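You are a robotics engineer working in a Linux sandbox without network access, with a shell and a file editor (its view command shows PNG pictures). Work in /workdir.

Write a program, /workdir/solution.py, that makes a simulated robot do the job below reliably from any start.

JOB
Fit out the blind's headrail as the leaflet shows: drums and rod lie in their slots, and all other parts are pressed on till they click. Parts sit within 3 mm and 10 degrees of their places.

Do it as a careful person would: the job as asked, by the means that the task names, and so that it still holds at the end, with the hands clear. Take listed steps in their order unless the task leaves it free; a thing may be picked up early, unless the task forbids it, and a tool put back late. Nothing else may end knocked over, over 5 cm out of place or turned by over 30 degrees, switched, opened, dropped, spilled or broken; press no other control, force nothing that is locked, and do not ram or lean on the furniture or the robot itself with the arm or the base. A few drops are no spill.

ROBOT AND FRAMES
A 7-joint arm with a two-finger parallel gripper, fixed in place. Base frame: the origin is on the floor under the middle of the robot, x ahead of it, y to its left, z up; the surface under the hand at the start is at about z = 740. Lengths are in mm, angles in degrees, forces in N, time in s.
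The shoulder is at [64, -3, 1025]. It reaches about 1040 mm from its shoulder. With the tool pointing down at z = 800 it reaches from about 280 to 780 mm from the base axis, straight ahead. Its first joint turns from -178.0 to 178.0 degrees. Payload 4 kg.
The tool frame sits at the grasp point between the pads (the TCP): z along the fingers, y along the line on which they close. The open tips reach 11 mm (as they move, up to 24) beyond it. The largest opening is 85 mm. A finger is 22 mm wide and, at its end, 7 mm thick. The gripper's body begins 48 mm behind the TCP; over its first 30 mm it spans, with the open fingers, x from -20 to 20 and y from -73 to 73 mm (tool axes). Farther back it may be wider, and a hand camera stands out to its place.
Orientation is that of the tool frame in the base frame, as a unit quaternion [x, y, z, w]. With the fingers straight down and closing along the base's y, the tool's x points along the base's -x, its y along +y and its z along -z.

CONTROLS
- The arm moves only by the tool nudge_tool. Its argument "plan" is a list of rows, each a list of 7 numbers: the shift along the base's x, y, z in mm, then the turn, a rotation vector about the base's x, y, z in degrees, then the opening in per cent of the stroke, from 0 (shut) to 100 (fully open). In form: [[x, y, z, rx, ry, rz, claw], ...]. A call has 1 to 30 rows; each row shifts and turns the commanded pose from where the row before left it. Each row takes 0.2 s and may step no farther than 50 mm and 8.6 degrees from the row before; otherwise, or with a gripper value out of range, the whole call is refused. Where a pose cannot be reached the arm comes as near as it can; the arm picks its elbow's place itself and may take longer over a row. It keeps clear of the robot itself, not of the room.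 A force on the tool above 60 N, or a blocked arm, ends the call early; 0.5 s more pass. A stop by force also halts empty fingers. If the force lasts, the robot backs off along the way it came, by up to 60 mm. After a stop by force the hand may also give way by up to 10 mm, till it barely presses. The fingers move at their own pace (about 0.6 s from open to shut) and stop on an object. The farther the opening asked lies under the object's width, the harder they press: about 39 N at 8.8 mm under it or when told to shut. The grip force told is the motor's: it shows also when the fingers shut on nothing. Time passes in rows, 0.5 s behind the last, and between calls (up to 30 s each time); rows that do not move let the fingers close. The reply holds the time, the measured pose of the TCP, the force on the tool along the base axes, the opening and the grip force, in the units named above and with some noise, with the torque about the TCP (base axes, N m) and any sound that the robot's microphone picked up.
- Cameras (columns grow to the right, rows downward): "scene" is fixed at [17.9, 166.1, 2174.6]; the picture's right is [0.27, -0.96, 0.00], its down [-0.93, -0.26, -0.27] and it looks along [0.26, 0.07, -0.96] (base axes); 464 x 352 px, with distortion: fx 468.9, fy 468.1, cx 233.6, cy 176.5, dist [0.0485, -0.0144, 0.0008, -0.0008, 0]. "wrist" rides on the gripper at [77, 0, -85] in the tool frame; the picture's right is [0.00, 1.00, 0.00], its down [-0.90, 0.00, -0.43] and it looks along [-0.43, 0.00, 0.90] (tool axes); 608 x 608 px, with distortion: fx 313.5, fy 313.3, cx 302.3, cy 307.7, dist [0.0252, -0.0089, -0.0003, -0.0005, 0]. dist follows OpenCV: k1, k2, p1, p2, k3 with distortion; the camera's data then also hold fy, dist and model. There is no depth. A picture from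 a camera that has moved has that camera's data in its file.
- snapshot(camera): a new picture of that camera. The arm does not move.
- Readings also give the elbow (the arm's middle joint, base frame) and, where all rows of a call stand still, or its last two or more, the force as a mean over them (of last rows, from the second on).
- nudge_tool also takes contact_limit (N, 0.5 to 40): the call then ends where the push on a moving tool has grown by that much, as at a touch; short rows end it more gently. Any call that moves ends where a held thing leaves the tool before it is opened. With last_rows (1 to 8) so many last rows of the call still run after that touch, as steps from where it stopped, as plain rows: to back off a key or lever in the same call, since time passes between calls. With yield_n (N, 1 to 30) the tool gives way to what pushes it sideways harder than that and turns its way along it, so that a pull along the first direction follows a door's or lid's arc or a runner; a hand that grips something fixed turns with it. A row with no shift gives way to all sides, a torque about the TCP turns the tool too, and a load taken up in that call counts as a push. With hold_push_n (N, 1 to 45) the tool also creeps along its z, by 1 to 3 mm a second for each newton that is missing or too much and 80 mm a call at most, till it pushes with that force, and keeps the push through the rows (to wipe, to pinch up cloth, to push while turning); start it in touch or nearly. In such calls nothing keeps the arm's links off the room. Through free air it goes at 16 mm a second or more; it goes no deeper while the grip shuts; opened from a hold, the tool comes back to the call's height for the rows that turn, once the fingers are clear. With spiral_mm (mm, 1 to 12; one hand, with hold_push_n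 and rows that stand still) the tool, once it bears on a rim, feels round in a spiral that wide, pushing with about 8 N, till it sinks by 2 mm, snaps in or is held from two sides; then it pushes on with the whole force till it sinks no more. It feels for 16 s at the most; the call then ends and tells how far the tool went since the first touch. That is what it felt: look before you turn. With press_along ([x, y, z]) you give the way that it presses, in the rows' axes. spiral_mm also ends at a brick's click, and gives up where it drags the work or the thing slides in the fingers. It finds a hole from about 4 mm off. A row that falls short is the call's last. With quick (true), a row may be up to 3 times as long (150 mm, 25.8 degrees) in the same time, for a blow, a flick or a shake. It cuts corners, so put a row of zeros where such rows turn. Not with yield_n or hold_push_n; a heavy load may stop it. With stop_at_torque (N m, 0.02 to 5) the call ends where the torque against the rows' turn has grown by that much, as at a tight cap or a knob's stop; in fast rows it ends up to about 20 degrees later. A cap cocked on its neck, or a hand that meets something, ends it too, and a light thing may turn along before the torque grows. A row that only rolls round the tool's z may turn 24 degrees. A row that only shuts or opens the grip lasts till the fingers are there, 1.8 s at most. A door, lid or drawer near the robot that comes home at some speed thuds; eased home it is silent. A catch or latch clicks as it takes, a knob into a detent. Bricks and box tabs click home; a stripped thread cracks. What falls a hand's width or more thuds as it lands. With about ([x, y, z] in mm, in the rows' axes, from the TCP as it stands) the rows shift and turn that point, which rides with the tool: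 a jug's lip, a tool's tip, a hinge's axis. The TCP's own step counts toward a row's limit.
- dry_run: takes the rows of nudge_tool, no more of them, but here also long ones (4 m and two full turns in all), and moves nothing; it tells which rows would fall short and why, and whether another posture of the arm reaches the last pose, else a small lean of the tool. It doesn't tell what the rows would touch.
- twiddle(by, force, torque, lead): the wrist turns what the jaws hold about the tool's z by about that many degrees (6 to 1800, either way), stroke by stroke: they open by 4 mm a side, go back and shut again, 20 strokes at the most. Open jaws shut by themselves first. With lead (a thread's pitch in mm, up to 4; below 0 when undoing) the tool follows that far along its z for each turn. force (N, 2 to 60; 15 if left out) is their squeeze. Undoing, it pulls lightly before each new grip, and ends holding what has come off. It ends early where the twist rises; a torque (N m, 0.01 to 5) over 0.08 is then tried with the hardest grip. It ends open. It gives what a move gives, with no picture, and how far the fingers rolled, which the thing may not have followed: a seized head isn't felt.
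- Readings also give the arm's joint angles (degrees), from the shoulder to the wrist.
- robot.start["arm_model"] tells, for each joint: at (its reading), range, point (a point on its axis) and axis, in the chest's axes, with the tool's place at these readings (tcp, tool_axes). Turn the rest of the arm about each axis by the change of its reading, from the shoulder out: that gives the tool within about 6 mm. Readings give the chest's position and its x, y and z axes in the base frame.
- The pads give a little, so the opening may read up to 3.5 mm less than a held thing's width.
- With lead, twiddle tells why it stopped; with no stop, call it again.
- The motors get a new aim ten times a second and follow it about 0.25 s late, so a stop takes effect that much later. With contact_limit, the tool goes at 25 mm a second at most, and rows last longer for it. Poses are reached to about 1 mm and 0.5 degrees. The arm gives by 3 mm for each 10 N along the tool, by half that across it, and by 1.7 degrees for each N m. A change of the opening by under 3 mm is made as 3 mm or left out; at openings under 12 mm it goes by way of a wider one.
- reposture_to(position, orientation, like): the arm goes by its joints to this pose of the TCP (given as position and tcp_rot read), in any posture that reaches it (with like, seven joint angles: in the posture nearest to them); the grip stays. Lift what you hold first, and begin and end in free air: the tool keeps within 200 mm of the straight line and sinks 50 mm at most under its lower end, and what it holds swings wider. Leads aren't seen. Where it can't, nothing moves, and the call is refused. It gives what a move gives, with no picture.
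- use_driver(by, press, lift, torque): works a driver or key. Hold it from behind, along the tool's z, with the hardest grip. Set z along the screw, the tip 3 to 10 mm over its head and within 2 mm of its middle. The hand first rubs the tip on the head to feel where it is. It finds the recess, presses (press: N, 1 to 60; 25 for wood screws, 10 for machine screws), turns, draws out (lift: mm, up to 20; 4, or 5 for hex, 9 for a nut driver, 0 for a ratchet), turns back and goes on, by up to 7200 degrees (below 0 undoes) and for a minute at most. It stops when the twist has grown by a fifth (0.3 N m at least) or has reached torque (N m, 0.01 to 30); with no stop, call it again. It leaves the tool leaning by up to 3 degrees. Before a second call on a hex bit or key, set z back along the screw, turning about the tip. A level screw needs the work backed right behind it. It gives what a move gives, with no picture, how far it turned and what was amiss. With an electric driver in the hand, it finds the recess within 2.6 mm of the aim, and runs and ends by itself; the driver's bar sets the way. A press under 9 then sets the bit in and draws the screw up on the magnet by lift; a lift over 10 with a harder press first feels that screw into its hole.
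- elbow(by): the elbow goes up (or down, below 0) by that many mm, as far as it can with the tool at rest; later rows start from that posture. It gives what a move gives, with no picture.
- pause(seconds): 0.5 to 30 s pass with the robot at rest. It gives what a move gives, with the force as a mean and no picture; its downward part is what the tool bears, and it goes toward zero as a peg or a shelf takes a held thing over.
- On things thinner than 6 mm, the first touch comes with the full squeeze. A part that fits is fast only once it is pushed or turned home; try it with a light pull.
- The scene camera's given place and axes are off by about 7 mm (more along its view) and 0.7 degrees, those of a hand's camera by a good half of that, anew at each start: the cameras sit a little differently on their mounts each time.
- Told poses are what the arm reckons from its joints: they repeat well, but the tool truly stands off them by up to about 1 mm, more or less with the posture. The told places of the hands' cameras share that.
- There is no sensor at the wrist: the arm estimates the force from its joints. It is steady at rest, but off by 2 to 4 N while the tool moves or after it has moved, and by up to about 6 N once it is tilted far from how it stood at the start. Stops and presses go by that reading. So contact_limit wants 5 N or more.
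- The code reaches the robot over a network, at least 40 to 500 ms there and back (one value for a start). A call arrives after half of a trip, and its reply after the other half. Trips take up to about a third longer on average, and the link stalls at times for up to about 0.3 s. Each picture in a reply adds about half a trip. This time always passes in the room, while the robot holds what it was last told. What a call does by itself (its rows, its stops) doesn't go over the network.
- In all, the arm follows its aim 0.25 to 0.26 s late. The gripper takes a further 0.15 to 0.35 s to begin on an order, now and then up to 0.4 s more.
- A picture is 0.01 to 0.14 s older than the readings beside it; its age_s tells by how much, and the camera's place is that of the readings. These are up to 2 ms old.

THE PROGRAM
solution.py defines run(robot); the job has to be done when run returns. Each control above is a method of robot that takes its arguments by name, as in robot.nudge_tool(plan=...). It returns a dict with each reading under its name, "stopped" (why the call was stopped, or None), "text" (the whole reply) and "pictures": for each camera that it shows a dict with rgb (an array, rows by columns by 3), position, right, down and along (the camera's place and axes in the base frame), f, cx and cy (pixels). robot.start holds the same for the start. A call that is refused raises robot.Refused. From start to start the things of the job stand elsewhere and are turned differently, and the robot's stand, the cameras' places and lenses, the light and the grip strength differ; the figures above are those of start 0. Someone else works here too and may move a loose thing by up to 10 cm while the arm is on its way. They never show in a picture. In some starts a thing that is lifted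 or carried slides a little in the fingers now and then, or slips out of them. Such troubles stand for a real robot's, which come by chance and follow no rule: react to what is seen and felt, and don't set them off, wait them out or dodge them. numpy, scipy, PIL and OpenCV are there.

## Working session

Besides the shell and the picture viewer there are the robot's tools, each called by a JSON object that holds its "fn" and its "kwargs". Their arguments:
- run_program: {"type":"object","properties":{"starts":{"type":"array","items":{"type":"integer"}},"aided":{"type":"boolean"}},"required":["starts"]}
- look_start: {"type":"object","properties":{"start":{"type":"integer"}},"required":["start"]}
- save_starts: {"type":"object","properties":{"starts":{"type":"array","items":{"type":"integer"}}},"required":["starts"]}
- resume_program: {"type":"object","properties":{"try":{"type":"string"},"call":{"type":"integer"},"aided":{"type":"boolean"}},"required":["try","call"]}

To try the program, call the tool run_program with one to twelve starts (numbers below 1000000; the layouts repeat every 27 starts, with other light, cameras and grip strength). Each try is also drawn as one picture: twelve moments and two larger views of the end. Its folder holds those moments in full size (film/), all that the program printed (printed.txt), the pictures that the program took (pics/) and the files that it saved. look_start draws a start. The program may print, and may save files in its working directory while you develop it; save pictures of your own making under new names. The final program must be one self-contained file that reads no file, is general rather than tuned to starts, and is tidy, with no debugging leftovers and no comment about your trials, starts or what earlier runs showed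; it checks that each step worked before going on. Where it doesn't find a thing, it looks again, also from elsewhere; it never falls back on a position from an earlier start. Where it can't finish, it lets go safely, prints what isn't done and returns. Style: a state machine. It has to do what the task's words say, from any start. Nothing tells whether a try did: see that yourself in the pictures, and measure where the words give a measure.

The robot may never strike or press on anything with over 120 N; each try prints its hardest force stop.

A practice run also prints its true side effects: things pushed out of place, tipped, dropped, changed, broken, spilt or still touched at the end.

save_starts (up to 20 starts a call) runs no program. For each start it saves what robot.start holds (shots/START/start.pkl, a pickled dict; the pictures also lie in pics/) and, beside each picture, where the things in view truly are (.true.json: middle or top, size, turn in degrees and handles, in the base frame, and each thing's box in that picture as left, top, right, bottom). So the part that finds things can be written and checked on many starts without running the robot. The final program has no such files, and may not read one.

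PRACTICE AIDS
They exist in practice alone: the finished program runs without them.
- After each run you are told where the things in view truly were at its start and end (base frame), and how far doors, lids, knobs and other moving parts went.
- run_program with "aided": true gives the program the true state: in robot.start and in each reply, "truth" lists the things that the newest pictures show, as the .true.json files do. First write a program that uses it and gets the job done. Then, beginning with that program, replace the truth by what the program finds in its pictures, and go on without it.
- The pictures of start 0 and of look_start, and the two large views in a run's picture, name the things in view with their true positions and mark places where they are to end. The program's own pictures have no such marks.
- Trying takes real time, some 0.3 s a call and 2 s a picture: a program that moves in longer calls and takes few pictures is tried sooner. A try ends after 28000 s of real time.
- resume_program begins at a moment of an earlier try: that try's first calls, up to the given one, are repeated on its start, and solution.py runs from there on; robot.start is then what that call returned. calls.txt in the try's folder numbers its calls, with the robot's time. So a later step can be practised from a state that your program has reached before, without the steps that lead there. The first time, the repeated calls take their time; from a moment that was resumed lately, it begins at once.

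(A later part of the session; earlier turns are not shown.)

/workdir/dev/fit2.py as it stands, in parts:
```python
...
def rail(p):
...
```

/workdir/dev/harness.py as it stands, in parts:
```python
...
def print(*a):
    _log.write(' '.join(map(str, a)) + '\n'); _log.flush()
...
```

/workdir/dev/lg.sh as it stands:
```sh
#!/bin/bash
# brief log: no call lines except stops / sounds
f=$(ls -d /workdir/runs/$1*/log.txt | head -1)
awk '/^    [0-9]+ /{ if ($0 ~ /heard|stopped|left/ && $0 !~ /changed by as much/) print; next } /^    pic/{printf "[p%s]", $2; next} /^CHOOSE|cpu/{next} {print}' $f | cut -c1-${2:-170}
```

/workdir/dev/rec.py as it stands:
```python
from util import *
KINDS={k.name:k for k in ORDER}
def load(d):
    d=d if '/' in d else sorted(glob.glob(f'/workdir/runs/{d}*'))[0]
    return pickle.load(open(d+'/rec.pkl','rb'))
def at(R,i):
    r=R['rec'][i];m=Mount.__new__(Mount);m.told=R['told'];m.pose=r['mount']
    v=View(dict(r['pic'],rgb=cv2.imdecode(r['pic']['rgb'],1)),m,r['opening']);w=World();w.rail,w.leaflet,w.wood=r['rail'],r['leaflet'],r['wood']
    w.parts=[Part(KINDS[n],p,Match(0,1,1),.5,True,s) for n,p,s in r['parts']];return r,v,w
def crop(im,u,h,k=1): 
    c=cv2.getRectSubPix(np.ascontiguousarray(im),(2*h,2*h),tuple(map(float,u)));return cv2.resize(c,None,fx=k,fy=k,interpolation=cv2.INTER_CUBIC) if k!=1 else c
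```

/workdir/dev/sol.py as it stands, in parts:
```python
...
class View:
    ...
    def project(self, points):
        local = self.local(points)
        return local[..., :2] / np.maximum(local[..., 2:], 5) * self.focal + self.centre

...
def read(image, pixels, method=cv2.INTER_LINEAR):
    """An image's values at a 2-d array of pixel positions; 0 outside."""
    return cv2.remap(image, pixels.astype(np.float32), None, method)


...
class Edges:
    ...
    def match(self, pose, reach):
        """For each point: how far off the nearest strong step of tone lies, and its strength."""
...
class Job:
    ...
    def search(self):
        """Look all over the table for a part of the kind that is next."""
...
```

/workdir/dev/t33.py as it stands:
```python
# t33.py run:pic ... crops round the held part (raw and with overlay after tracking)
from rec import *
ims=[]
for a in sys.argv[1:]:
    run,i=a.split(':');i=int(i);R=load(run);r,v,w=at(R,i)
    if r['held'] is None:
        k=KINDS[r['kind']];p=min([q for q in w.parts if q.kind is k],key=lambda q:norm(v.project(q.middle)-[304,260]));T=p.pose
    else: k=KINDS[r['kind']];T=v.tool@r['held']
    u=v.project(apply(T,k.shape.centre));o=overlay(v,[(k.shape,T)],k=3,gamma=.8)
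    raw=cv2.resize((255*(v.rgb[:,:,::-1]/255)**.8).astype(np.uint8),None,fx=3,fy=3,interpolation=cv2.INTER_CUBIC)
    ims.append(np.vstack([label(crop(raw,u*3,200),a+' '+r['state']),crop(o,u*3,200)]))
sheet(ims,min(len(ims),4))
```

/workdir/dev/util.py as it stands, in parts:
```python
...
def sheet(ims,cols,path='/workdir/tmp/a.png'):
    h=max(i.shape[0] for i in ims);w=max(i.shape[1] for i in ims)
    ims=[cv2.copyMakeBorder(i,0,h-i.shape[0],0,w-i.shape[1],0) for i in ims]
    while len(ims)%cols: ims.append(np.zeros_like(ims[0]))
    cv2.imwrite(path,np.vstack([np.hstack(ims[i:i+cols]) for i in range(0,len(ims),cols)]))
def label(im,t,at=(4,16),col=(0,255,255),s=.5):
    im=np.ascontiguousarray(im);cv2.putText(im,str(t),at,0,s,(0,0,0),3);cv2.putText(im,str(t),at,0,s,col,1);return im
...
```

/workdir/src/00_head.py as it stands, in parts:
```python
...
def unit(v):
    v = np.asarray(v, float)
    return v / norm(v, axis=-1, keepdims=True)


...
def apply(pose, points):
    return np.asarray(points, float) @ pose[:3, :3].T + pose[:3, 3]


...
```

View /workdir/tmp/a.png

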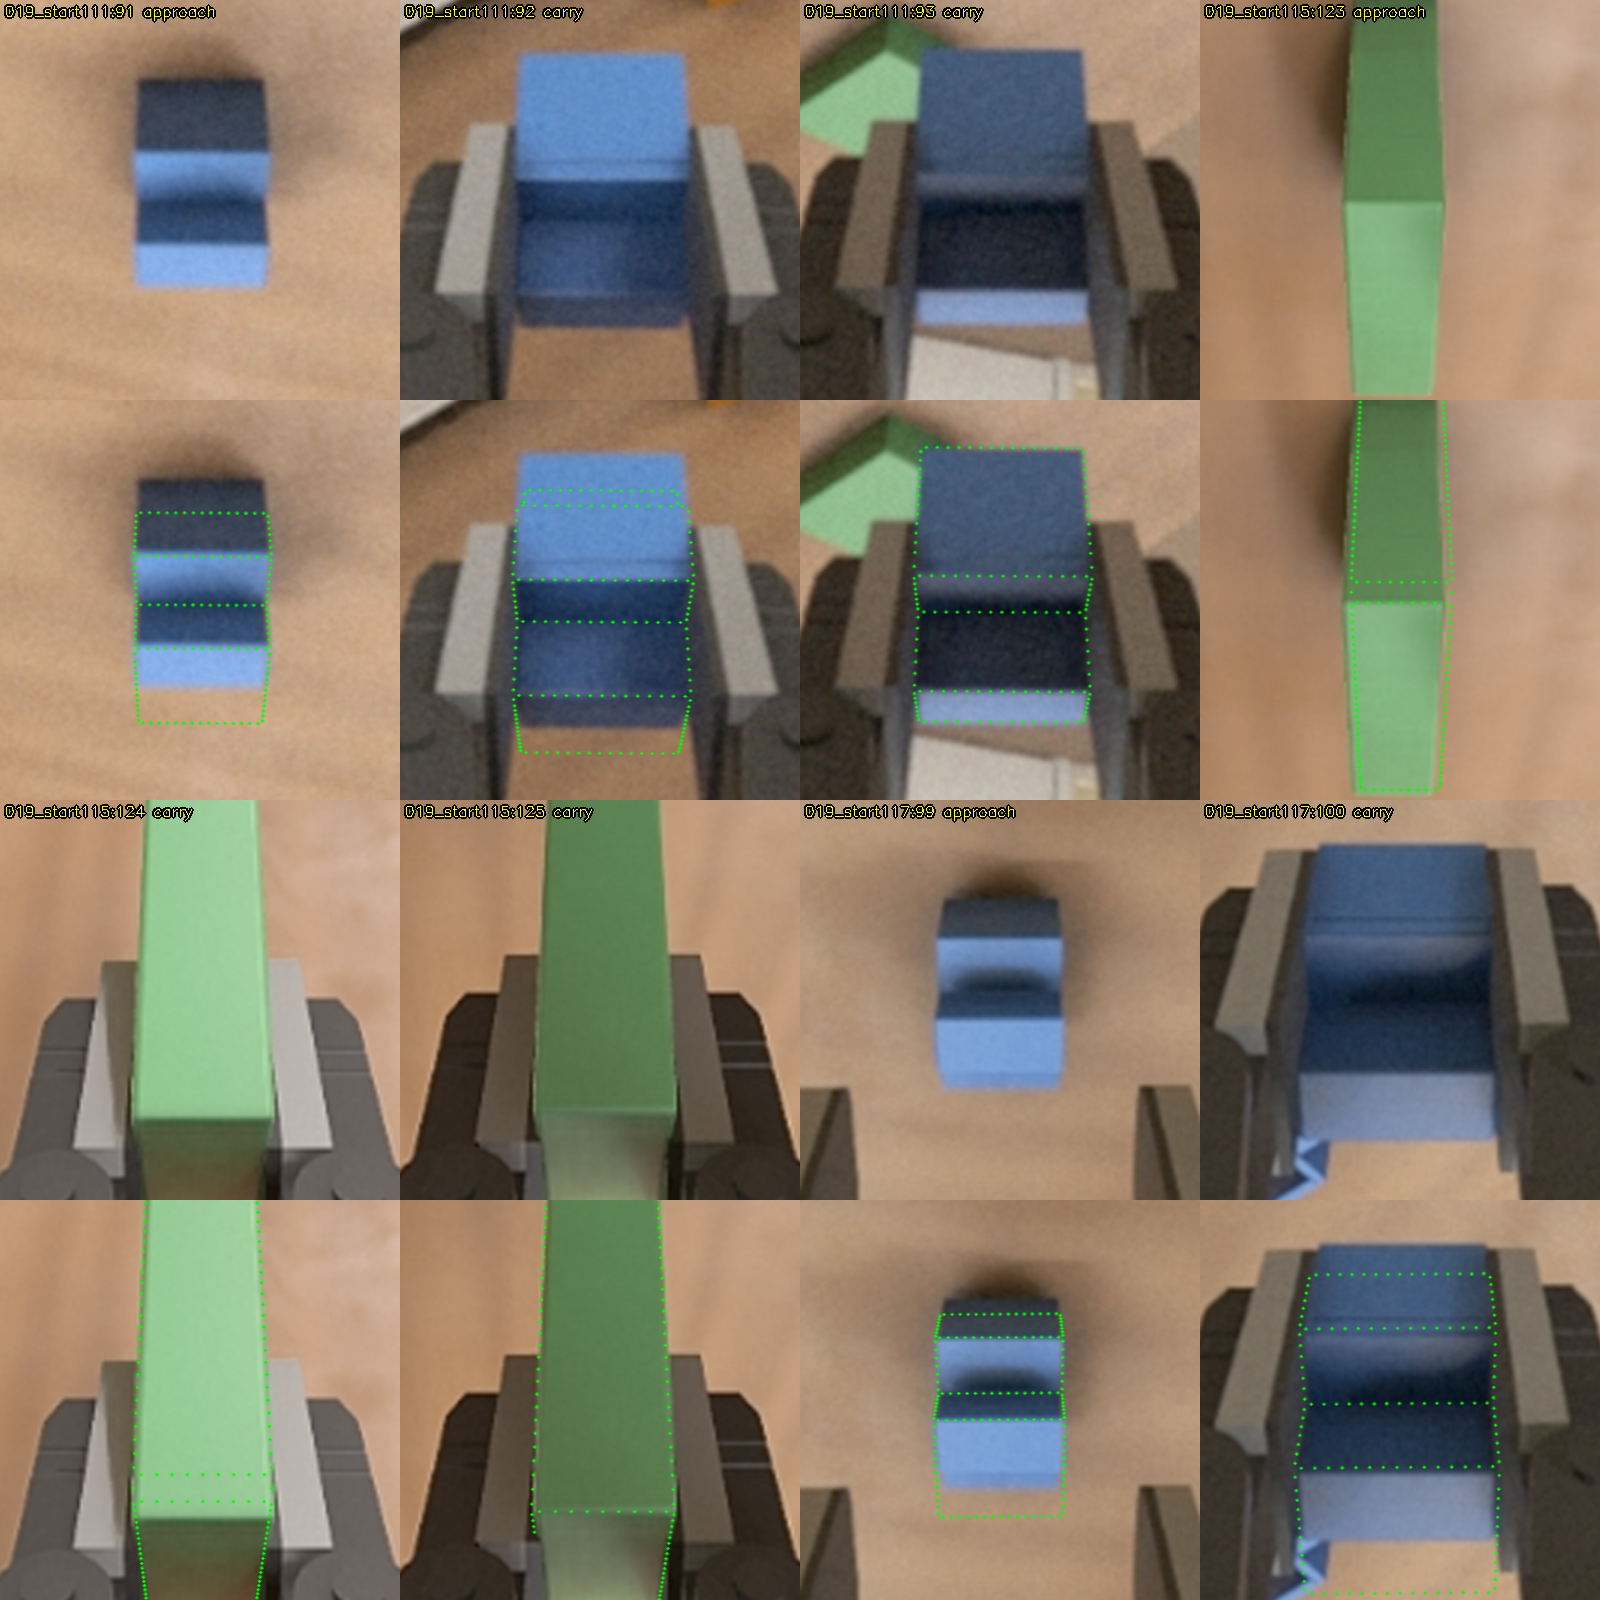

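```bash
cd /workdir; bash dev/lg.sh 019_start111 150 | grep -B14 "p91\]"; bash dev/lg.sh 019_start117 150 | grep -B12 "p99\]"; cd dev; python3 t33.py 019_start111:87 019_start111:88 019_start111:89 019_start111:90 019_start117:95 019_start117:96 019_start117:97 019_start117:98
```

```text
VERIFY t=941 tilt rod (-12.5, 0, 36.5)
[p84][p85]  verify [0.0 0.1 0.4 -0.0 -0.1 -0.0] support 0.51 314
  verify [-1.1 0.1 -0.5 -0.0 -0.0 -0.0] support 0.36 303
  verify [0.3 0.1 -0.5 -0.0 0.0 0.0] support 0.31 290
  verify [0.5 -0.1 0.5 -0.0 0.0 0.0] support 0.29 282
EXAMINE t=953 drum clip (-155, 0, 35.3)
[p86]APPROACH t=957 drum clip (-155, 0, 35.3)
[p87]  plan table axis [0.0 -1.0 -0.0] lean 65>25 tip [-0.4 0.0 8.7] w33.6 slack 16 flat edges 0.79 path 14
GRASP t=973 drum clip (-155, 0, 35.3)
CARRY t=985 drum clip (-155, 0, 35.3)
[p88]  track [0.2 -0.1 0.3 0.5 0.4 -0.2] edges 0.84 colour 0.64
SET_DOWN t=990 drum clip (-155, 0, 35.3)
[p89]EXAMINE t=1004 drum clip (-155, 0, 35.3)
[p90]APPROACH t=1009 drum clip (-155, 0, 35.3)
[p91]  plan table axis [-1.0 -0.0 0.0] lean 25>65 tip [0.0 -2.5 20.0] w23.8 slack 16 flat edges 0.58 path 13
CARRY t=1054 drum clip (0, 0, 35.3)
[p92]  track [0.2 -0.0 -0.2 -0.1 0.1 -0.3] edges 0.81 colour 0.77
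SET_DOWN t=1057 drum clip (0, 0, 35.3)
[p93]EXAMINE t=1070 drum clip (0, 0, 35.3)
[p94]APPROACH t=1080 drum clip (0, 0, 35.3)
[p95]  plan table axis [0.0 1.0 0.0] lean 25>65 tip [-4.9 0.0 12.2] w33.6 slack 16 flat edges 0.84 path 10
GRASP t=1088 drum clip (0, 0, 35.3)
CARRY t=1100 drum clip (0, 0, 35.3)
[p96]  track [-0.6 -0.1 0.5 0.2 0.2 0.0] edges 0.82 colour 0.79
SET_DOWN t=1105 drum clip (0, 0, 35.3)
[p97]EXAMINE t=1117 drum clip (0, 0, 35.3)
[p98]APPROACH t=1123 drum clip (0, 0, 35.3)
[p99]  plan table axis [-1.0 0.0 0.0] lean 0>0 tip [0.0 -13.1 22.9] w23.8 slack 16 flat edges 0.64 path 8
```

View /workdir/tmp/a.png

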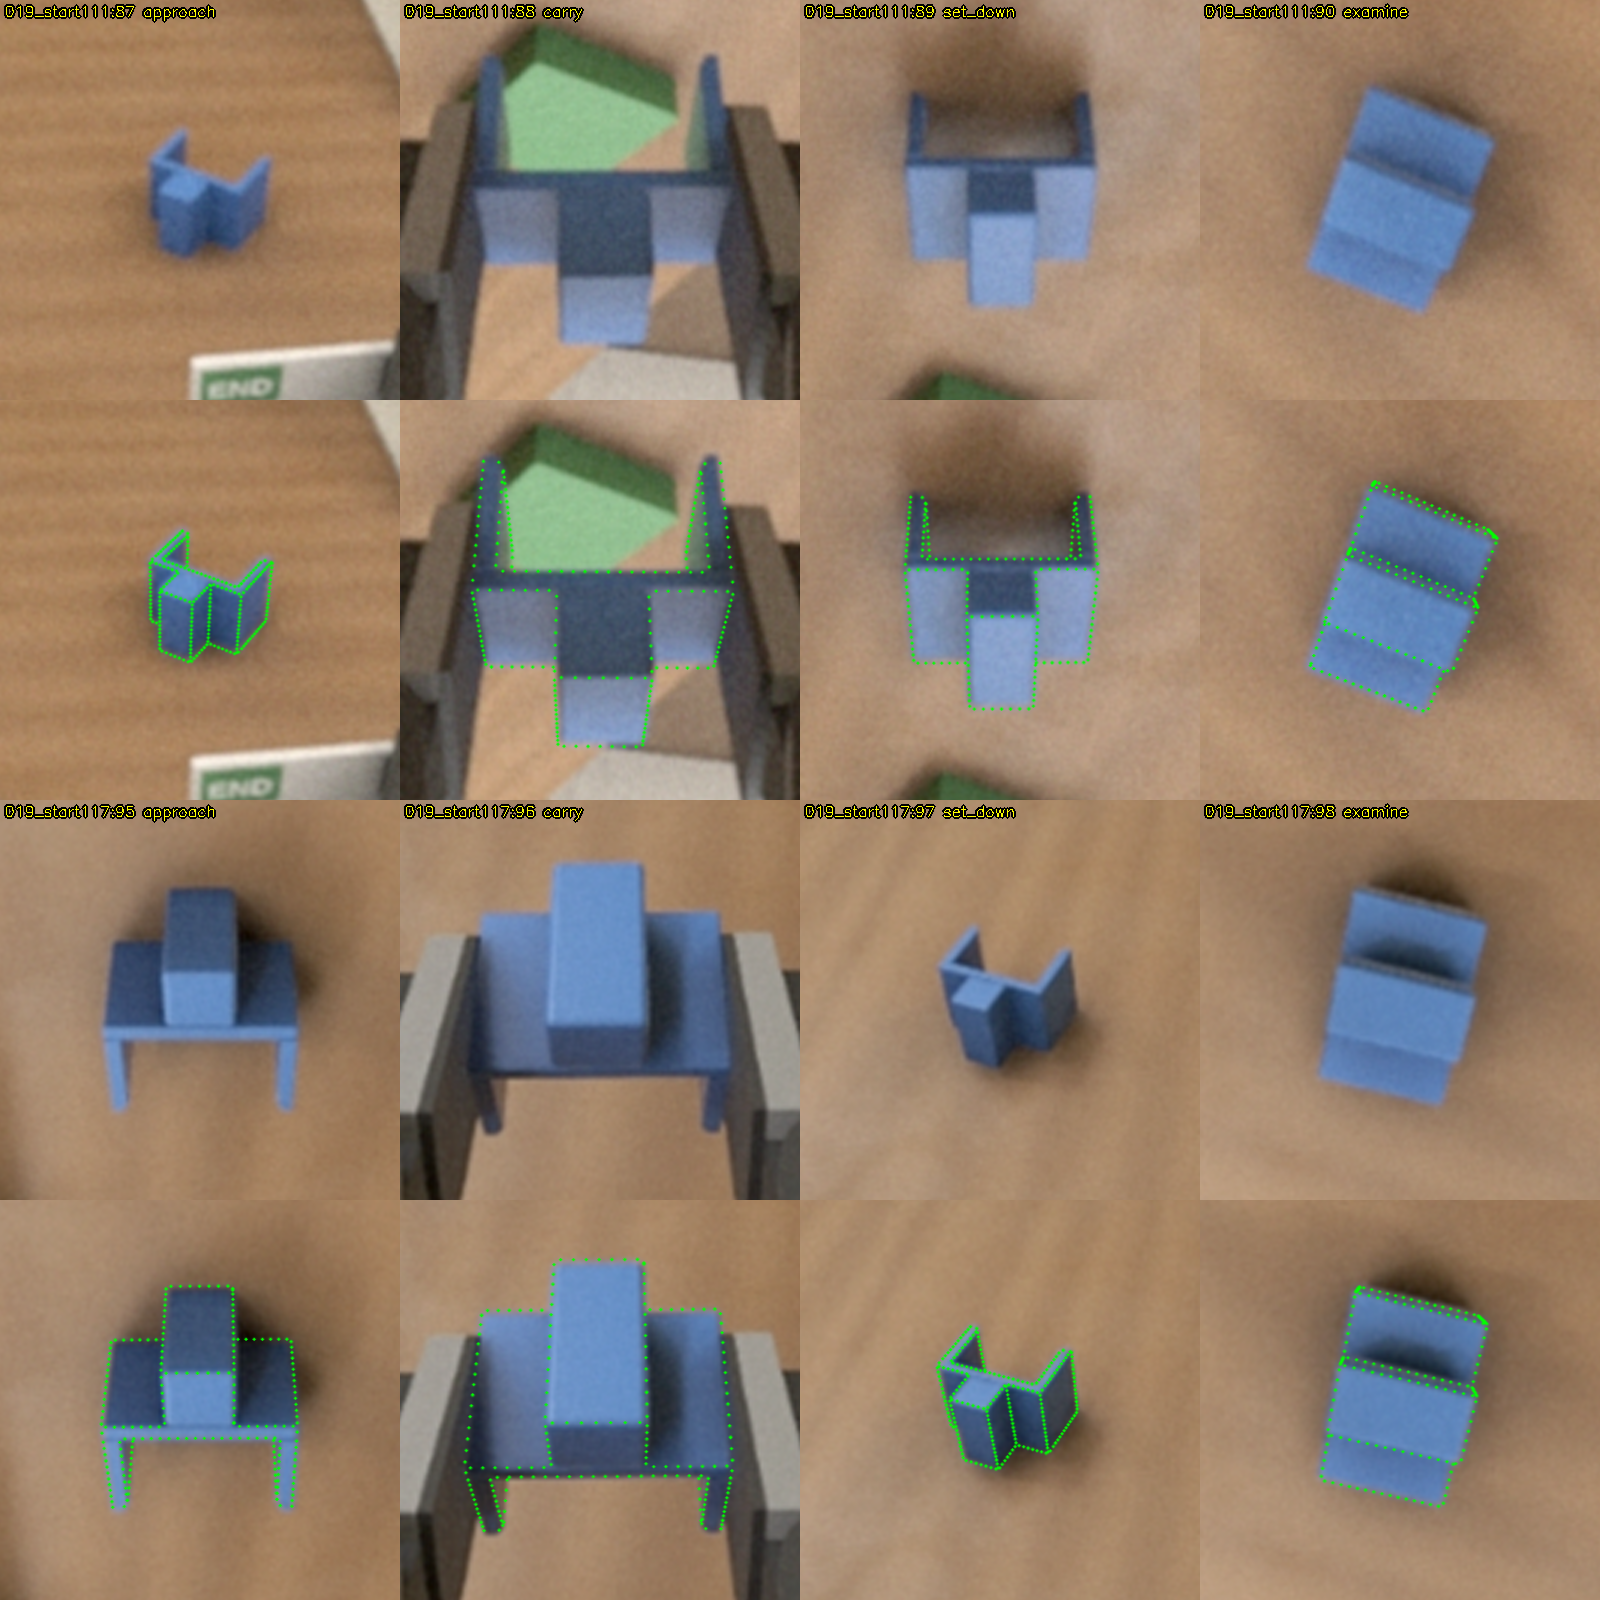

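```bash
cd /workdir/dev; grep -c "heard: snap" ../runs/019*/log.txt; cat > t34.py <<'E'
from rec import *
ims=[]
for d in sorted(glob.glob('/workdir/runs/'+sys.argv[1]+'*')):
    R=load(d);rec=R['rec']
    for i,r in enumerate(rec):
        if r['kind']=='end brace' and r['state']=='line_up' and rec[i+1]['state']=='verify':
            r,v,w=at(R,i);T=v.tool@r['held'];c=min(apply(T,[[0,-24.8,47.5],[0,24.8,47.5]]),key=lambda p:norm(p-v.eye))
            ims.append(label(crop((255*(v.rgb[:,:,::-1]/255)**.8).astype(np.uint8),v.project(c),40,3),d[-3:]+':%d'%i))
sheet(ims,7)
E
python3 t34.py 019
```

```text
../runs/019_start109/log.txt:13
../runs/019_start111/log.txt:13
../runs/019_start112/log.txt:13
../runs/019_start113/log.txt:13
../runs/019_start114/log.txt:2
../runs/019_start115/log.txt:13
../runs/019_start116/log.txt:13
../runs/019_start117/log.txt:13
```

View /workdir/tmp/a.png

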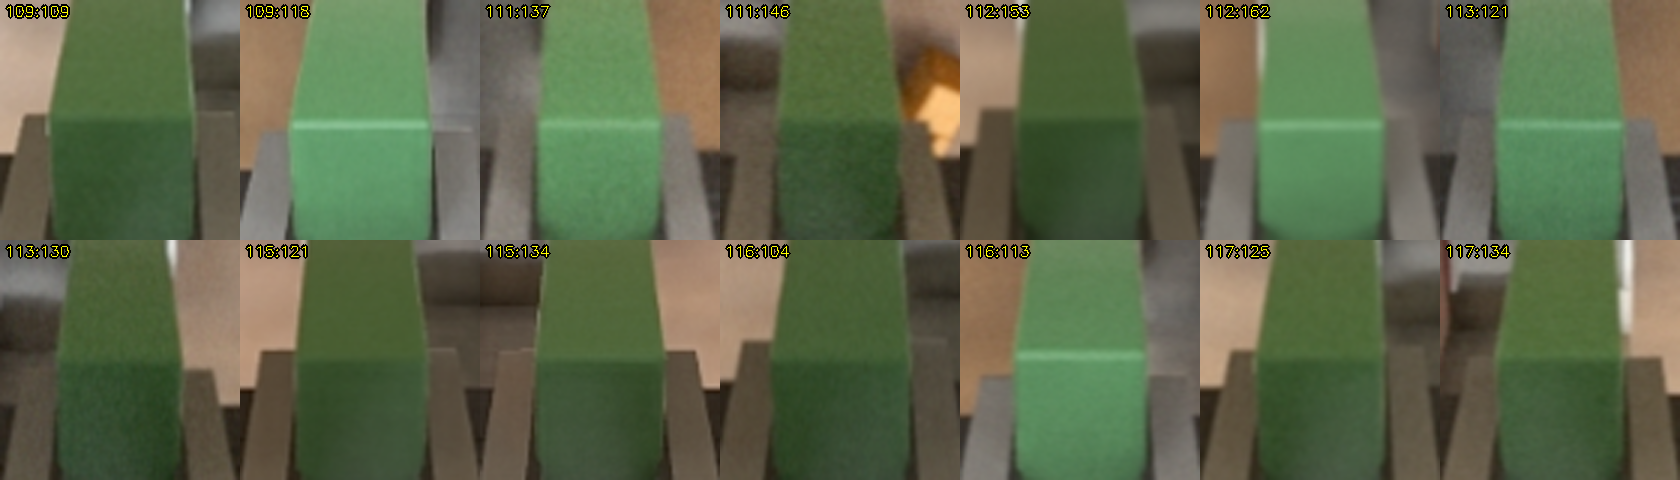

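```bash
cd /workdir; bash dev/lg.sh 019_start115 130 | grep -B26 "p121\]" | grep -v "^GRASP\|^CARRY"; bash dev/lg.sh 019_start111 130 | grep -A14 "p48\]"; bash dev/lg.sh 019_start112 130 | grep -A22 "p168\]"; grep -n -A32 "^INSERT t=2084" runs/019_start113/log.txt | cut -c1-120
```

```text
[p107]  track [-0.4 0.2 0.5 -0.1 0.2 -0.1] edges 0.78 colour 0.88
SET_DOWN t=1122 end brace (-269, 0, 18)
[p108]EXAMINE t=1133 end brace (-269, 0, 18)
[p109]APPROACH t=1140 end brace (-269, 0, 18)
[p110]  plan table axis [1.0 0.0 0.0] lean 25>65 tip [0.0 -0.6 14.5] w13.8 slack 16 flat edges 0.89 path 16
[p111]  track [1.2 -0.0 0.1 0.1 0.3 0.1] edges 0.77 colour 0.66
SET_DOWN t=1169 end brace (-269, 0, 18)
[p112]EXAMINE t=1183 end brace (-269, 0, 18)
[p113]EXAMINE t=1188 end brace (-269, 0, 18)
[p114]APPROACH t=1191 end brace (-269, 0, 18)
[p115]  plan table axis [0.0 1.0 0.0] lean 25>65 tip [-1.0 0.0 11.6] w49.6 slack 16 flat edges 0.83 path 13
    REFUSED reposture_to it found no way there; nothing moved [694.5 14.3 886.9] [-14.3 46.8 10.2 95.1 -84.0 57.0 64.0] from [19.1
[p116]  track [-0.5 -0.1 0.2 -0.2 0.2 0.3] edges 0.86 colour 0.89
SET_DOWN t=1233 end brace (-269, 0, 18)
[p117]EXAMINE t=1245 end brace (-269, 0, 18)
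[p118]APPROACH t=1251 end brace (-269, 0, 18)
[p119]  plan seat axis [-1.0 -0.0 0.0] lean 0>0 tip [0.0 0.0 20.6] w13.8 slack 16 flat edges 0.86 path 9
[p120]  track [0.4 0.1 0.2 -0.2 0.5 0.1] edges 0.78 colour 0.80
LINE_UP t=1271 end brace (-269, 0, 18)
[p121]  track [0.1 0.0 -0.1 0.0 0.1 0.1] edges 0.77 colour 0.80
[p48]  track [-0.2 0.1 0.2 -0.0 -0.0 -0.1] edges 0.77 colour 0.48
  rail [-0.5 -0.3 -0.5 0.0 -0.0 0.0]
INSERT t=532 cord lock (223.5, 0, 18)
    267 [0.0 0.0 -2.0 0.0 0.0 0.0] c0 -> [45.9 -443.8 792.0] F[-2.1 1.6 14.8] o31.9  heard: snap
VERIFY t=566 cord lock (223.5, 0, 18)
[p49]  rail [-0.6 -0.3 -0.5 0.0 -0.0 -0.1]
  verify [-0.8 0.9 -0.9 -0.1 0.1 -0.1] support 0.80 181
EXAMINE t=566 ladder drum (-155, 0, 26.2)
[p50]APPROACH t=569 ladder drum (-155, 0, 26.2)
[p51]ladder drum: something is in the way
RECOVER t=593 ladder drum (-155, 0, 26.2)
EXAMINE t=594 ladder drum (-155, 0, 26.2)
[p52]APPROACH t=603 ladder drum (-155, 0, 26.2)
[p53]  plan table axis [0.0 1.0 0.0] lean 0>0 tip [-0.0 0.0 16.6] w27.0 slack 6 flat edges 0.67 path 7
GRASP t=624 ladder drum (-155, 0, 26.2)
[p168]APPROACH t=1596 valance hook (-195, -26.8, 38.8)
[p169]  plan seat axis [0.0 1.0 0.0] lean 0>0 tip [2.0 -6.5 2.8] w22.9 slack 16 flat edges 0.83 path 16
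GRASP t=1603 valance hook (-195, -26.8, 38.8)
CARRY t=1615 valance hook (-195, -26.8, 38.8)
    836 [64.1 313.7 14.4 -0.0 0.0 140.4] c0 -> [440.2 4.6 855.9] F[-1.1 0.5 0.6] o0.0 stopped in row 30: the held thing left the t
valance hook: it slipped out of the fingers
RECOVER t=1623 valance hook (-195, -26.8, 38.8)
[p170]EXAMINE t=1627 valance hook (-195, -26.8, 38.8)
[p171]APPROACH t=1633 valance hook (-195, -26.8, 38.8)
[p172]  plan seat axis [0.0 1.0 0.0] lean 20>20 tip [3.9 0.0 24.0] w9.8 slack 9 flat edges 0.85 path 7
GRASP t=1644 valance hook (-195, -26.8, 38.8)
CARRY t=1656 valance hook (-195, -26.8, 38.8)
[p173]  track [-0.2 -0.2 -0.1 0.1 -0.1 -0.1] edges 0.73 colour 0.70
LINE_UP t=1659 valance hook (-195, -26.8, 38.8)
[p174]  track [0.1 -0.1 -0.2 0.1 -0.1 -0.0] edges 0.71 colour 0.69
  rail [0.2 0.0 0.0 0.0 0.0 0.0]
INSERT t=1666 valance hook (-195, -26.8, 38.8)
    865 [0.0 0.0 -2.0 0.0 0.0 0.0] c0 -> [468.1 103.5 824.3] F[-4.6 -0.7 17.6] o9.9  heard: snap
VERIFY t=1684 valance hook (-195, -26.8, 38.8)
[p175]  rail [-0.0 -0.3 0.2 -0.0 0.0 0.1]
  verify [-0.2 0.0 -0.3 -0.3 1.2 -0.1] support 0.76 153
EXAMINE t=1684 valance hook (-50, -26.8, 38.8)
[p176]APPROACH t=1693 valance hook (-50, -26.8, 38.8)
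1317:INSERT t=2084 valance hook (195, -26.8, 38.8)
1318-    910 [-0.3 0.1 -17.7 -0.0 -0.0 -0.1] c0 -> [469.1 27.5 833.7] F[-0.9 -1.1 5.3] o10.0 
1319-    911 [-0.2 -0.0 -15.8 -0.1 -0.0 -0.1] c0 -> [469.0 27.6 833.7] F[0.4 -0.6 0.6] o10.0 stopped in row 4: the force
1320-    912 [0.0 0.0 0.0 0.0 0.0 0.0] c0 -> [469.1 27.5 833.7] F[0.4 -0.6 0.7] o10.0 
1321-    913 [0.0 0.0 5.0 0.0 0.0 0.0] c0 -> [468.7 27.3 838.9] F[1.8 0.1 -0.2] o10.0 
1322-    914 [-1.2 -0.0 0.0 -0.0 -0.1 -0.2] c0 -> [467.0 27.6 838.9] F[1.2 0.4 0.3] o10.0 
1323-    915 [0.2 -0.0 -7.5 -0.0 -0.0 0.1] c0 -> [467.4 27.6 833.2] F[-2.2 -0.5 5.4] o10.0 
1324-    916 [0.1 -0.0 -15.6 -0.1 -0.0 0.1] c0 -> [467.3 27.8 833.2] F[-0.8 -0.4 1.9] o10.0 stopped in row 4: the force 
1325-    917 [0.0 0.0 0.0 0.0 0.0 0.0] c0 -> [467.3 27.6 833.2] F[-0.7 -0.4 1.1] o10.0 
1326-    918 [0.0 0.0 5.0 0.0 0.0 0.0] c0 -> [467.4 27.2 838.2] F[-0.2 -0.6 -0.6] o10.0 
1327-    919 [2.0 -0.1 0.0 -0.1 0.0 0.1] c0 -> [469.8 27.2 838.2] F[-0.8 -0.4 -0.6] o10.0 
1328-    920 [-0.1 0.1 -6.9 -0.0 0.0 0.0] c0 -> [469.8 27.6 833.7] F[-0.6 -0.6 2.0] o10.0 stopped in row 3: the force on
1329-    921 [0.0 0.0 0.0 0.0 0.0 0.0] c0 -> [469.8 27.5 833.7] F[-0.5 -0.6 1.7] o10.0 
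1330-    922 [0.0 0.0 5.0 0.0 0.0 0.0] c0 -> [469.7 27.4 838.6] F[-0.1 -0.6 -1.3] o10.0 
1331-    923 [-2.8 -0.0 0.0 -0.0 0.0 0.1] c0 -> [467.1 27.5 839.2] F[-0.2 -0.4 0.4] o10.0 
1332-    924 [-0.0 -0.0 -7.6 -0.0 0.0 0.0] c0 -> [467.2 27.2 833.3] F[-1.0 -0.4 5.1] o10.0 
1333-    925 [-0.1 0.1 -15.6 -0.0 0.0 0.0] c0 -> [467.2 27.3 833.3] F[0.0 -0.2 1.0] o10.0 stopped in row 4: the force on
1334-    926 [0.0 0.0 0.0 0.0 0.0 0.0] c0 -> [467.2 27.1 833.3] F[-0.0 -0.2 0.9] o10.0 
1335-    927 [0.0 0.0 5.0 0.0 0.0 0.0] c0 -> [466.9 27.1 838.1] F[-1.2 -0.6 -0.8] o10.0 
1336-    928 [3.0 0.3 0.0 -0.0 0.0 0.1] c0 -> [469.8 28.0 837.8] F[-1.4 -1.6 0.0] o10.0 
1337-    929 [0.1 -0.2 -6.8 -0.0 0.0 0.0] c0 -> [470.1 28.0 833.6] F[-1.5 -0.4 6.5] o10.0 
1338-    930 [0.0 -0.2 -15.7 -0.1 0.0 0.0] c0 -> [470.0 28.3 833.6] F[-1.7 -0.1 1.0] o10.0 stopped in row 4: the force o
1339-    931 [0.0 0.0 0.0 0.0 0.0 0.0] c0 -> [469.4 27.7 833.7] F[-0.5 0.2 0.4] o10.0 
1340-    932 [0.0 0.0 5.0 0.0 0.0 0.0] c0 -> [469.6 27.2 838.6] F[-0.6 -0.6 -0.2] o10.0 
1341-    933 [-1.3 -1.7 0.0 0.0 0.2 0.0] c0 -> [468.8 26.1 838.7] F[0.5 0.0 -0.7] o10.0 
1342-    934 [-0.1 0.1 -7.4 0.1 0.0 -0.1] c0 -> [469.2 25.8 833.0] F[-1.2 -1.1 4.2] o10.0 
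1343-    935 [-0.2 0.2 -15.5 0.1 -0.0 -0.1] c0 -> [469.2 25.9 832.8] F[0.3 -1.0 0.5] o10.0 stopped in row 4: the force o
1344-    936 [0.0 0.0 0.0 0.0 0.0 0.0] c0 -> [469.2 25.8 832.9] F[0.2 -1.3 0.4] o10.0 
1345-    937 [0.0 0.0 5.0 0.0 0.0 0.0] c0 -> [469.1 25.7 837.9] F[-0.4 -0.6 -0.7] o10.0 
1346-    938 [-0.6 2.9 0.0 0.4 -0.1 -0.2] c0 -> [467.8 28.2 837.7] F[-0.8 -0.3 0.7] o10.0 
1347-    939 [0.2 0.2 -6.5 -0.1 0.0 0.1] c0 -> [468.6 28.6 833.6] F[-1.7 -0.5 5.6] o10.0 
1348-    940 [-0.0 0.0 -15.7 -0.1 0.0 0.1] c0 -> [468.5 28.8 833.6] F[-1.3 -0.2 0.8] o10.0 stopped in row 4: the force o
1349-    941 [0.0 0.0 0.0 0.0 0.0 0.0] c0 -> [468.7 28.6 833.6] F[-1.2 -0.2 0.9] o10.0 
```

```bash
cd /workdir; bash dev/lg.sh 019_start113 150 | grep -A22 "p158\]"; sed -n '1350,1375p' runs/019_start113/log.txt | cut -c1-120; cd dev; python3 t33.py 019_start113:159 019_start113:160 019_start113:161 019_start113:163
```

```text
[p158]  plan seat axis [0.0 1.0 0.0] lean 0>0 tip [-0.0 0.0 13.3] w9.8 slack 16 flat edges 0.83 path 15
GRASP t=2054 valance hook (195, -26.8, 38.8)
CARRY t=2067 valance hook (195, -26.8, 38.8)
[p159]  track [-0.3 -0.1 1.0 0.3 1.8 -0.1] edges 0.79 colour 0.39
LINE_UP t=2076 valance hook (195, -26.8, 38.8)
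[p160]  track [0.0 0.0 -0.0 0.1 0.0 -0.1] edges 0.80 colour 0.38
  rail [0.2 -0.3 0.3 0.0 -0.0 0.0]
INSERT t=2084 valance hook (195, -26.8, 38.8)
valance hook: it does not go in
RECOVER t=2136 valance hook (195, -26.8, 38.8)
[p161]  track [0.2 0.2 -0.3 -0.1 0.0 -0.0] edges 0.79 colour 0.39
CARRY t=2138 valance hook (195, -26.8, 38.8)
[p162]  track [0.1 -0.0 -0.2 0.0 -0.1 -0.1] edges 0.74 colour 0.37
LINE_UP t=2140 valance hook (195, -26.8, 38.8)
[p163]  track [0.1 0.1 -0.2 -0.0 0.0 -0.0] edges 0.82 colour 0.37
  rail [0.2 -0.2 -0.0 0.0 -0.0 0.0]
INSERT t=2148 valance hook (195, -26.8, 38.8)
    963 [0.0 0.0 -2.0 0.0 0.0 0.0] c0 -> [468.4 26.3 815.3] F[-4.0 -1.8 16.0] o10.0  heard: snap
VERIFY t=2180 valance hook (195, -26.8, 38.8)
[p164]  rail [0.0 -0.4 0.2 0.0 -0.0 -0.0]
  verify [-0.5 -0.5 -0.8 0.1 1.2 -1.9] support 0.82 201
INSPECT t=2180 valance hook (195, -26.8, 38.8)
[p165][p166][p167]PARK t=2192 valance hook (195, -26.8, 38.8)
valance hook: it does not go in
RECOVER t=2136 valance hook (195, -26.8, 38.8)
    942 [0.0 0.0 32.3 0.0 0.0 0.0] c0 -> [468.8 29.0 867.0] F[-1.2 -1.1 -0.6] o10.0 
    pic 161
  track [0.2 0.2 -0.3 -0.1 0.0 -0.0] edges 0.79 colour 0.39
CARRY t=2138 valance hook (195, -26.8, 38.8)
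    944 [0.1 -1.4 -0.7 -0.3 0.3 0.2] c0 -> [468.2 27.7 865.4] F[-0.8 0.1 0.3] o10.0 
    pic 162
  track [0.1 -0.0 -0.2 0.0 -0.1 -0.1] edges 0.74 colour 0.37
LINE_UP t=2140 valance hook (195, -26.8, 38.8)
    946 [0.2 -0.2 0.0 0.1 -0.1 -0.2] c0 -> [468.5 27.2 865.4] F[-1.1 0.1 -1.1] o10.0 
    947 [0.1 0.0 -17.1 0.1 -0.1 0.0] c0 -> [468.9 27.2 847.8] F[0.4 -1.0 2.0] o10.0 
    pic 163
  track [0.1 0.1 -0.2 -0.0 0.0 -0.0] edges 0.82 colour 0.37
  rail [0.2 -0.2 -0.0 0.0 -0.0 0.0]
    949 [-0.3 -0.2 0.0 0.0 -0.1 0.0] c0 -> [469.0 27.2 848.0] F[0.4 -1.0 2.0] o10.0 
INSERT t=2148 valance hook (195, -26.8, 38.8)
    950 [-0.2 -0.0 -17.8 0.0 -0.1 0.0] c0 -> [468.4 27.5 833.6] F[-1.9 -1.7 7.6] o10.0 
    951 [0.0 -0.1 -16.1 -0.1 0.0 -0.1] c0 -> [468.4 27.7 833.6] F[-0.3 -1.1 1.7] o10.0 stopped in row 3: the force on th
    952 [0.0 0.0 0.0 0.0 0.0 0.0] c0 -> [468.5 27.5 833.6] F[0.0 -1.0 1.1] o10.0 
    953 [0.0 0.0 5.0 0.0 0.0 0.0] c0 -> [468.8 26.6 838.5] F[-1.2 -0.7 -0.8] o10.0 
    954 [-0.8 -0.3 0.0 -0.2 0.0 -0.4] c0 -> [467.6 27.1 838.2] F[-1.1 -1.0 -1.5] o10.0 
    955 [0.0 -0.0 -8.2 -0.1 0.0 0.0] c0 -> [468.1 27.6 833.5] F[-0.7 0.1 0.7] o10.0 stopped in row 3: the force on the t
    956 [0.0 0.0 0.0 0.0 0.0 0.0] c0 -> [468.0 27.4 833.5] F[-0.6 0.1 0.5] o10.0 
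    957 [0.0 0.0 5.0 0.0 0.0 0.0] c0 -> [467.6 27.1 838.7] F[-1.4 -0.1 -1.0] o10.0 
    958 [1.3 -0.4 0.0 0.2 -0.3 0.1] c0 -> [469.1 26.1 838.5] F[-1.3 -0.1 -0.2] o10.0 
```

View /workdir/tmp/a.png

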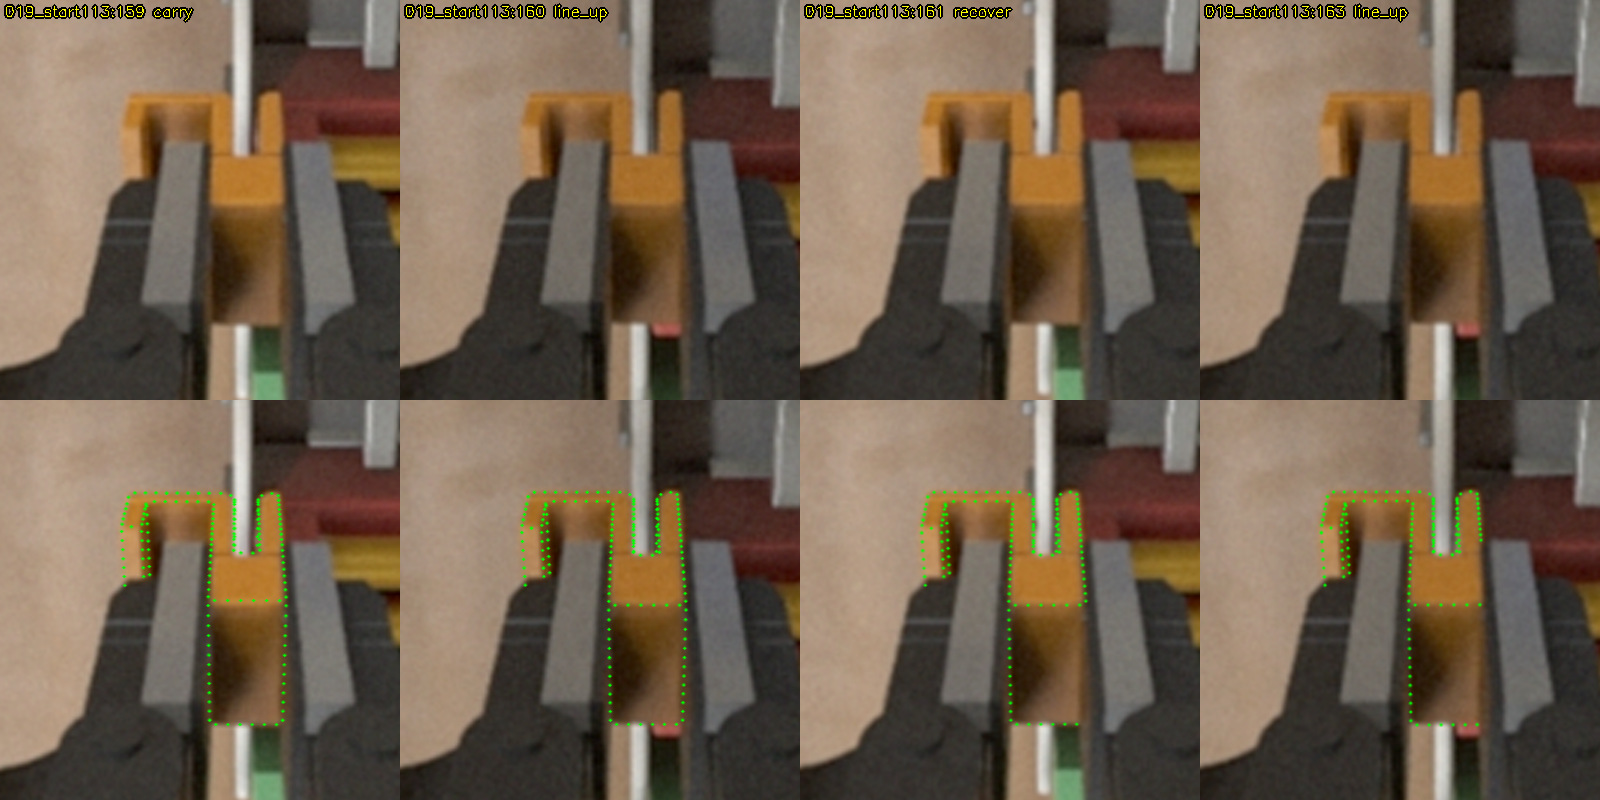

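```bash
cd /workdir/dev; cat > t35.py <<'E'
# insertions: attempts, and where the hand ended relative to the first attempt (tool axes)
from rec import *
import re
for d in sorted(glob.glob('/workdir/runs/'+sys.argv[1]+'*')):
    R=load(d);L=open(d+'/log.txt').read().split('\n');pic=0;out=[]
    for n,l in enumerate(L):
        if l.startswith('    pic'): pic=int(l.split()[1])
        if l.startswith('INSERT'):
            r,v,w=at(R,pic);T=v.tool;B=[]
            for m in L[n+1:]:
                if not re.match(r'    \d+ \[',m): break
                B.append(m)
            f=lambda s: np.array(s.split(),float)
            rows=[(f(re.search(r'\[(.*?)\]',m)[1]),f(re.search(r'-> \[(.*?)\]',m)[1]),f(re.search(r'F\[(.*?)\]',m)[1]),m) for m in B]
            tries=1+sum(x[0][2]==5 for x in rows);k=[x for x in rows if 'snap' in x[3]]
            last=k[0] if k else min(rows,key=lambda x:x[1][2])
            held=R['rec'][pic+1]['held'] if R['rec'][pic+1]['held'] is not None else r['held']
            ax=np.c_[unit(T[:3,0]*[1,1,0]),unit(T[:3,1]*[1,1,0])]
            e=(last[1]-rows[0][1])@ax
            along='x' if abs(T[:3,0]@w.rail[:3,0])>.7 else 'y'
            out.append('%s%s%s %s%s'%(r['kind'].split()[1][:2],along,'' if tries==1 else '*%d'%tries,'%.1f,%.1f'%tuple(e),' F%.0f,%.0f'%tuple(last[2]@ax) if k else ''))
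    print(d[-3:],' | '.join(out))
E
python3 t35.py 019
```

```text
109 cry -0.1,0.3 F-6,-1 | cry 0.4,0.6 F-7,0 | cry 0.4,0.6 F-7,-3 | gey -1.1,-0.6 F-7,1 | loy*2 -1.3,-0.8 F6,3 | dry 0.2,-0.4 | dry -0.0,-0.1 | dry -0.3,0.4 | rox -0.4,-0.4 | clx 0.2,0.4 F1,-4 | clx -0.1,0.7 F1,-3 | clx -1.0,0.7 F3,-5 | bry 0.3,0.4 F-7,1 | bry -0.3,-0.4 F3,4 | hox -0.8,0.3 F-1,-6 | hox*2 -1.2,-0.1 F1,-4 | hox -0.6,0.2 F2,-6
111 cry 0.3,-0.2 F-4,4 | cry 0.1,0.1 F-4,2 | cry -0.1,-0.3 F-4,1 | gey -0.9,0.7 F0,-4 | loy*4 -1.3,1.2 F-2,2 | dry 0.5,-0.1 | dry 1.5,-0.4 | dry 0.3,-0.1 | rox -0.0,-0.3 | clx 1.0,0.4 F-2,-2 | clx 0.3,0.5 F0,-2 | clx -0.4,1.1 F0,-2 | bry -0.3,1.5 F3,-5 | bry -0.4,0.7 F-6,3 | hox -0.5,0.2 F-6,-5 | hox -0.3,0.3 F-5,-1 | hox*6 -1.4,-0.3 F-1,-1
112 cry -0.8,-0.3 F-7,-1 | cry*2 -0.9,0.1 F-4,-2 | cry -0.8,-0.1 F-5,-3 | gey*2 -1.5,-0.6 F-5,0 | loy*4 -1.1,-0.9 F5,2 | dry -0.2,-0.9 | dry 0.5,-0.4 | dry 0.4,0.5 | rox 0.1,0.2 | clx 1.2,-0.3 F-1,-5 | clx 0.0,-0.1 F-0,-3 | clx 0.4,-0.3 F1,-4 | bry -0.3,-0.3 F-8,3 | bry 0.3,-0.1 F5,6 | hox 0.5,-0.5 F-1,-5 | hox -0.2,-0.6 F2,-7 | hox*6 -1.1,0.4 F3,-5
113 cry 0.2,0.0 F4,-5 | cry -0.1,-0.0 F-3,2 | cry -0.7,-0.2 F-4,1 | gey -0.1,0.5 F3,-4 | loy*4 -2.0,1.2 F-3,4 | dry -0.2,-0.1 | dry 0.2,-0.2 | dry -0.3,0.1 | rox -0.2,-0.0 | clx 1.3,0.3 F-4,-4 | clx 0.6,0.8 F-0,-3 | clx -0.4,0.5 F-0,-5 | bry -0.6,0.5 F5,-6 | bry 0.1,1.0 F-4,0 | hox -0.5,0.2 F-5,-4 | hox*6 -1.1,0.1 F-3,-3 | hox*7 -1.6,0.1 | hox*3 -1.2,0.0 F-2,-4
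114 cry*3 1.1,-0.2 F-5,2 | cry 0.6,0.4 F-6,1
115 cry 0.0,-0.1 F-6,1 | cry 0.8,-1.3 F-7,-3 | cry 1.0,-1.0 F-7,-3 | gey -0.6,0.8 F3,0 | loy -0.4,-1.3 F5,2 | dry 0.2,0.3 | dry 0.0,-0.5 | dry*2 -0.3,-1.6 | rox 0.2,0.4 | clx -0.2,0.5 F1,-5 | clx -0.1,-0.0 F1,-4 | clx 0.2,0.8 F4,-5 | bry -0.4,-1.0 F-8,-1 | bry 0.3,-0.2 F-9,-6 | hox 0.7,-0.1 F-1,-7 | hox*2 -0.9,-0.8 F2,-6 | hox 0.5,-0.2 F4,-6
116 cry -0.1,-0.1 F-4,-1 | cry*2 -0.8,-1.1 F-4,-4 | cry -0.1,-1.3 F-6,-5 | gey*2 -1.0,-0.4 F-4,1 | loy*2 -1.9,0.2 F-2,-3 | dry*2 0.0,-1.1 | dry -0.2,-0.1 | dry -0.2,-0.1 | rox -0.3,-0.3 | clx 0.8,-0.2 F1,-1 | clx 0.1,-0.8 F-1,4 | clx 0.1,-0.6 F-2,3 | bry -0.6,-1.4 F-8,0 | bry -0.1,0.0 F2,4 | hox 0.8,-0.4 F-0,-5 | hox -0.8,-0.6 F1,-5 | hox*2 -1.2,0.4 F-5,6
117 cry -0.1,-0.5 F-6,2 | cry*2 -1.1,0.6 F-4,1 | cry*2 -0.9,0.1 F-5,-2 | gey*2 -1.1,-0.2 F-5,4 | loy*2 -0.8,-0.6 F8,3 | dry 0.8,0.1 | dry 0.4,0.1 | dry 0.3,0.0 | rox 0.1,-0.4 | clx 0.6,0.0 F-3,-4 | clx 0.7,-0.4 F2,4 | clx -0.3,0.6 F-1,-3 | bry -0.3,-0.8 F-8,4 | bry -0.5,0.5 F-10,-4 | hox -0.8,0.2 F-3,-6 | hox -0.7,0.4 F-1,-4 | hox*6 -2.1,-0.4 F1,-6
```

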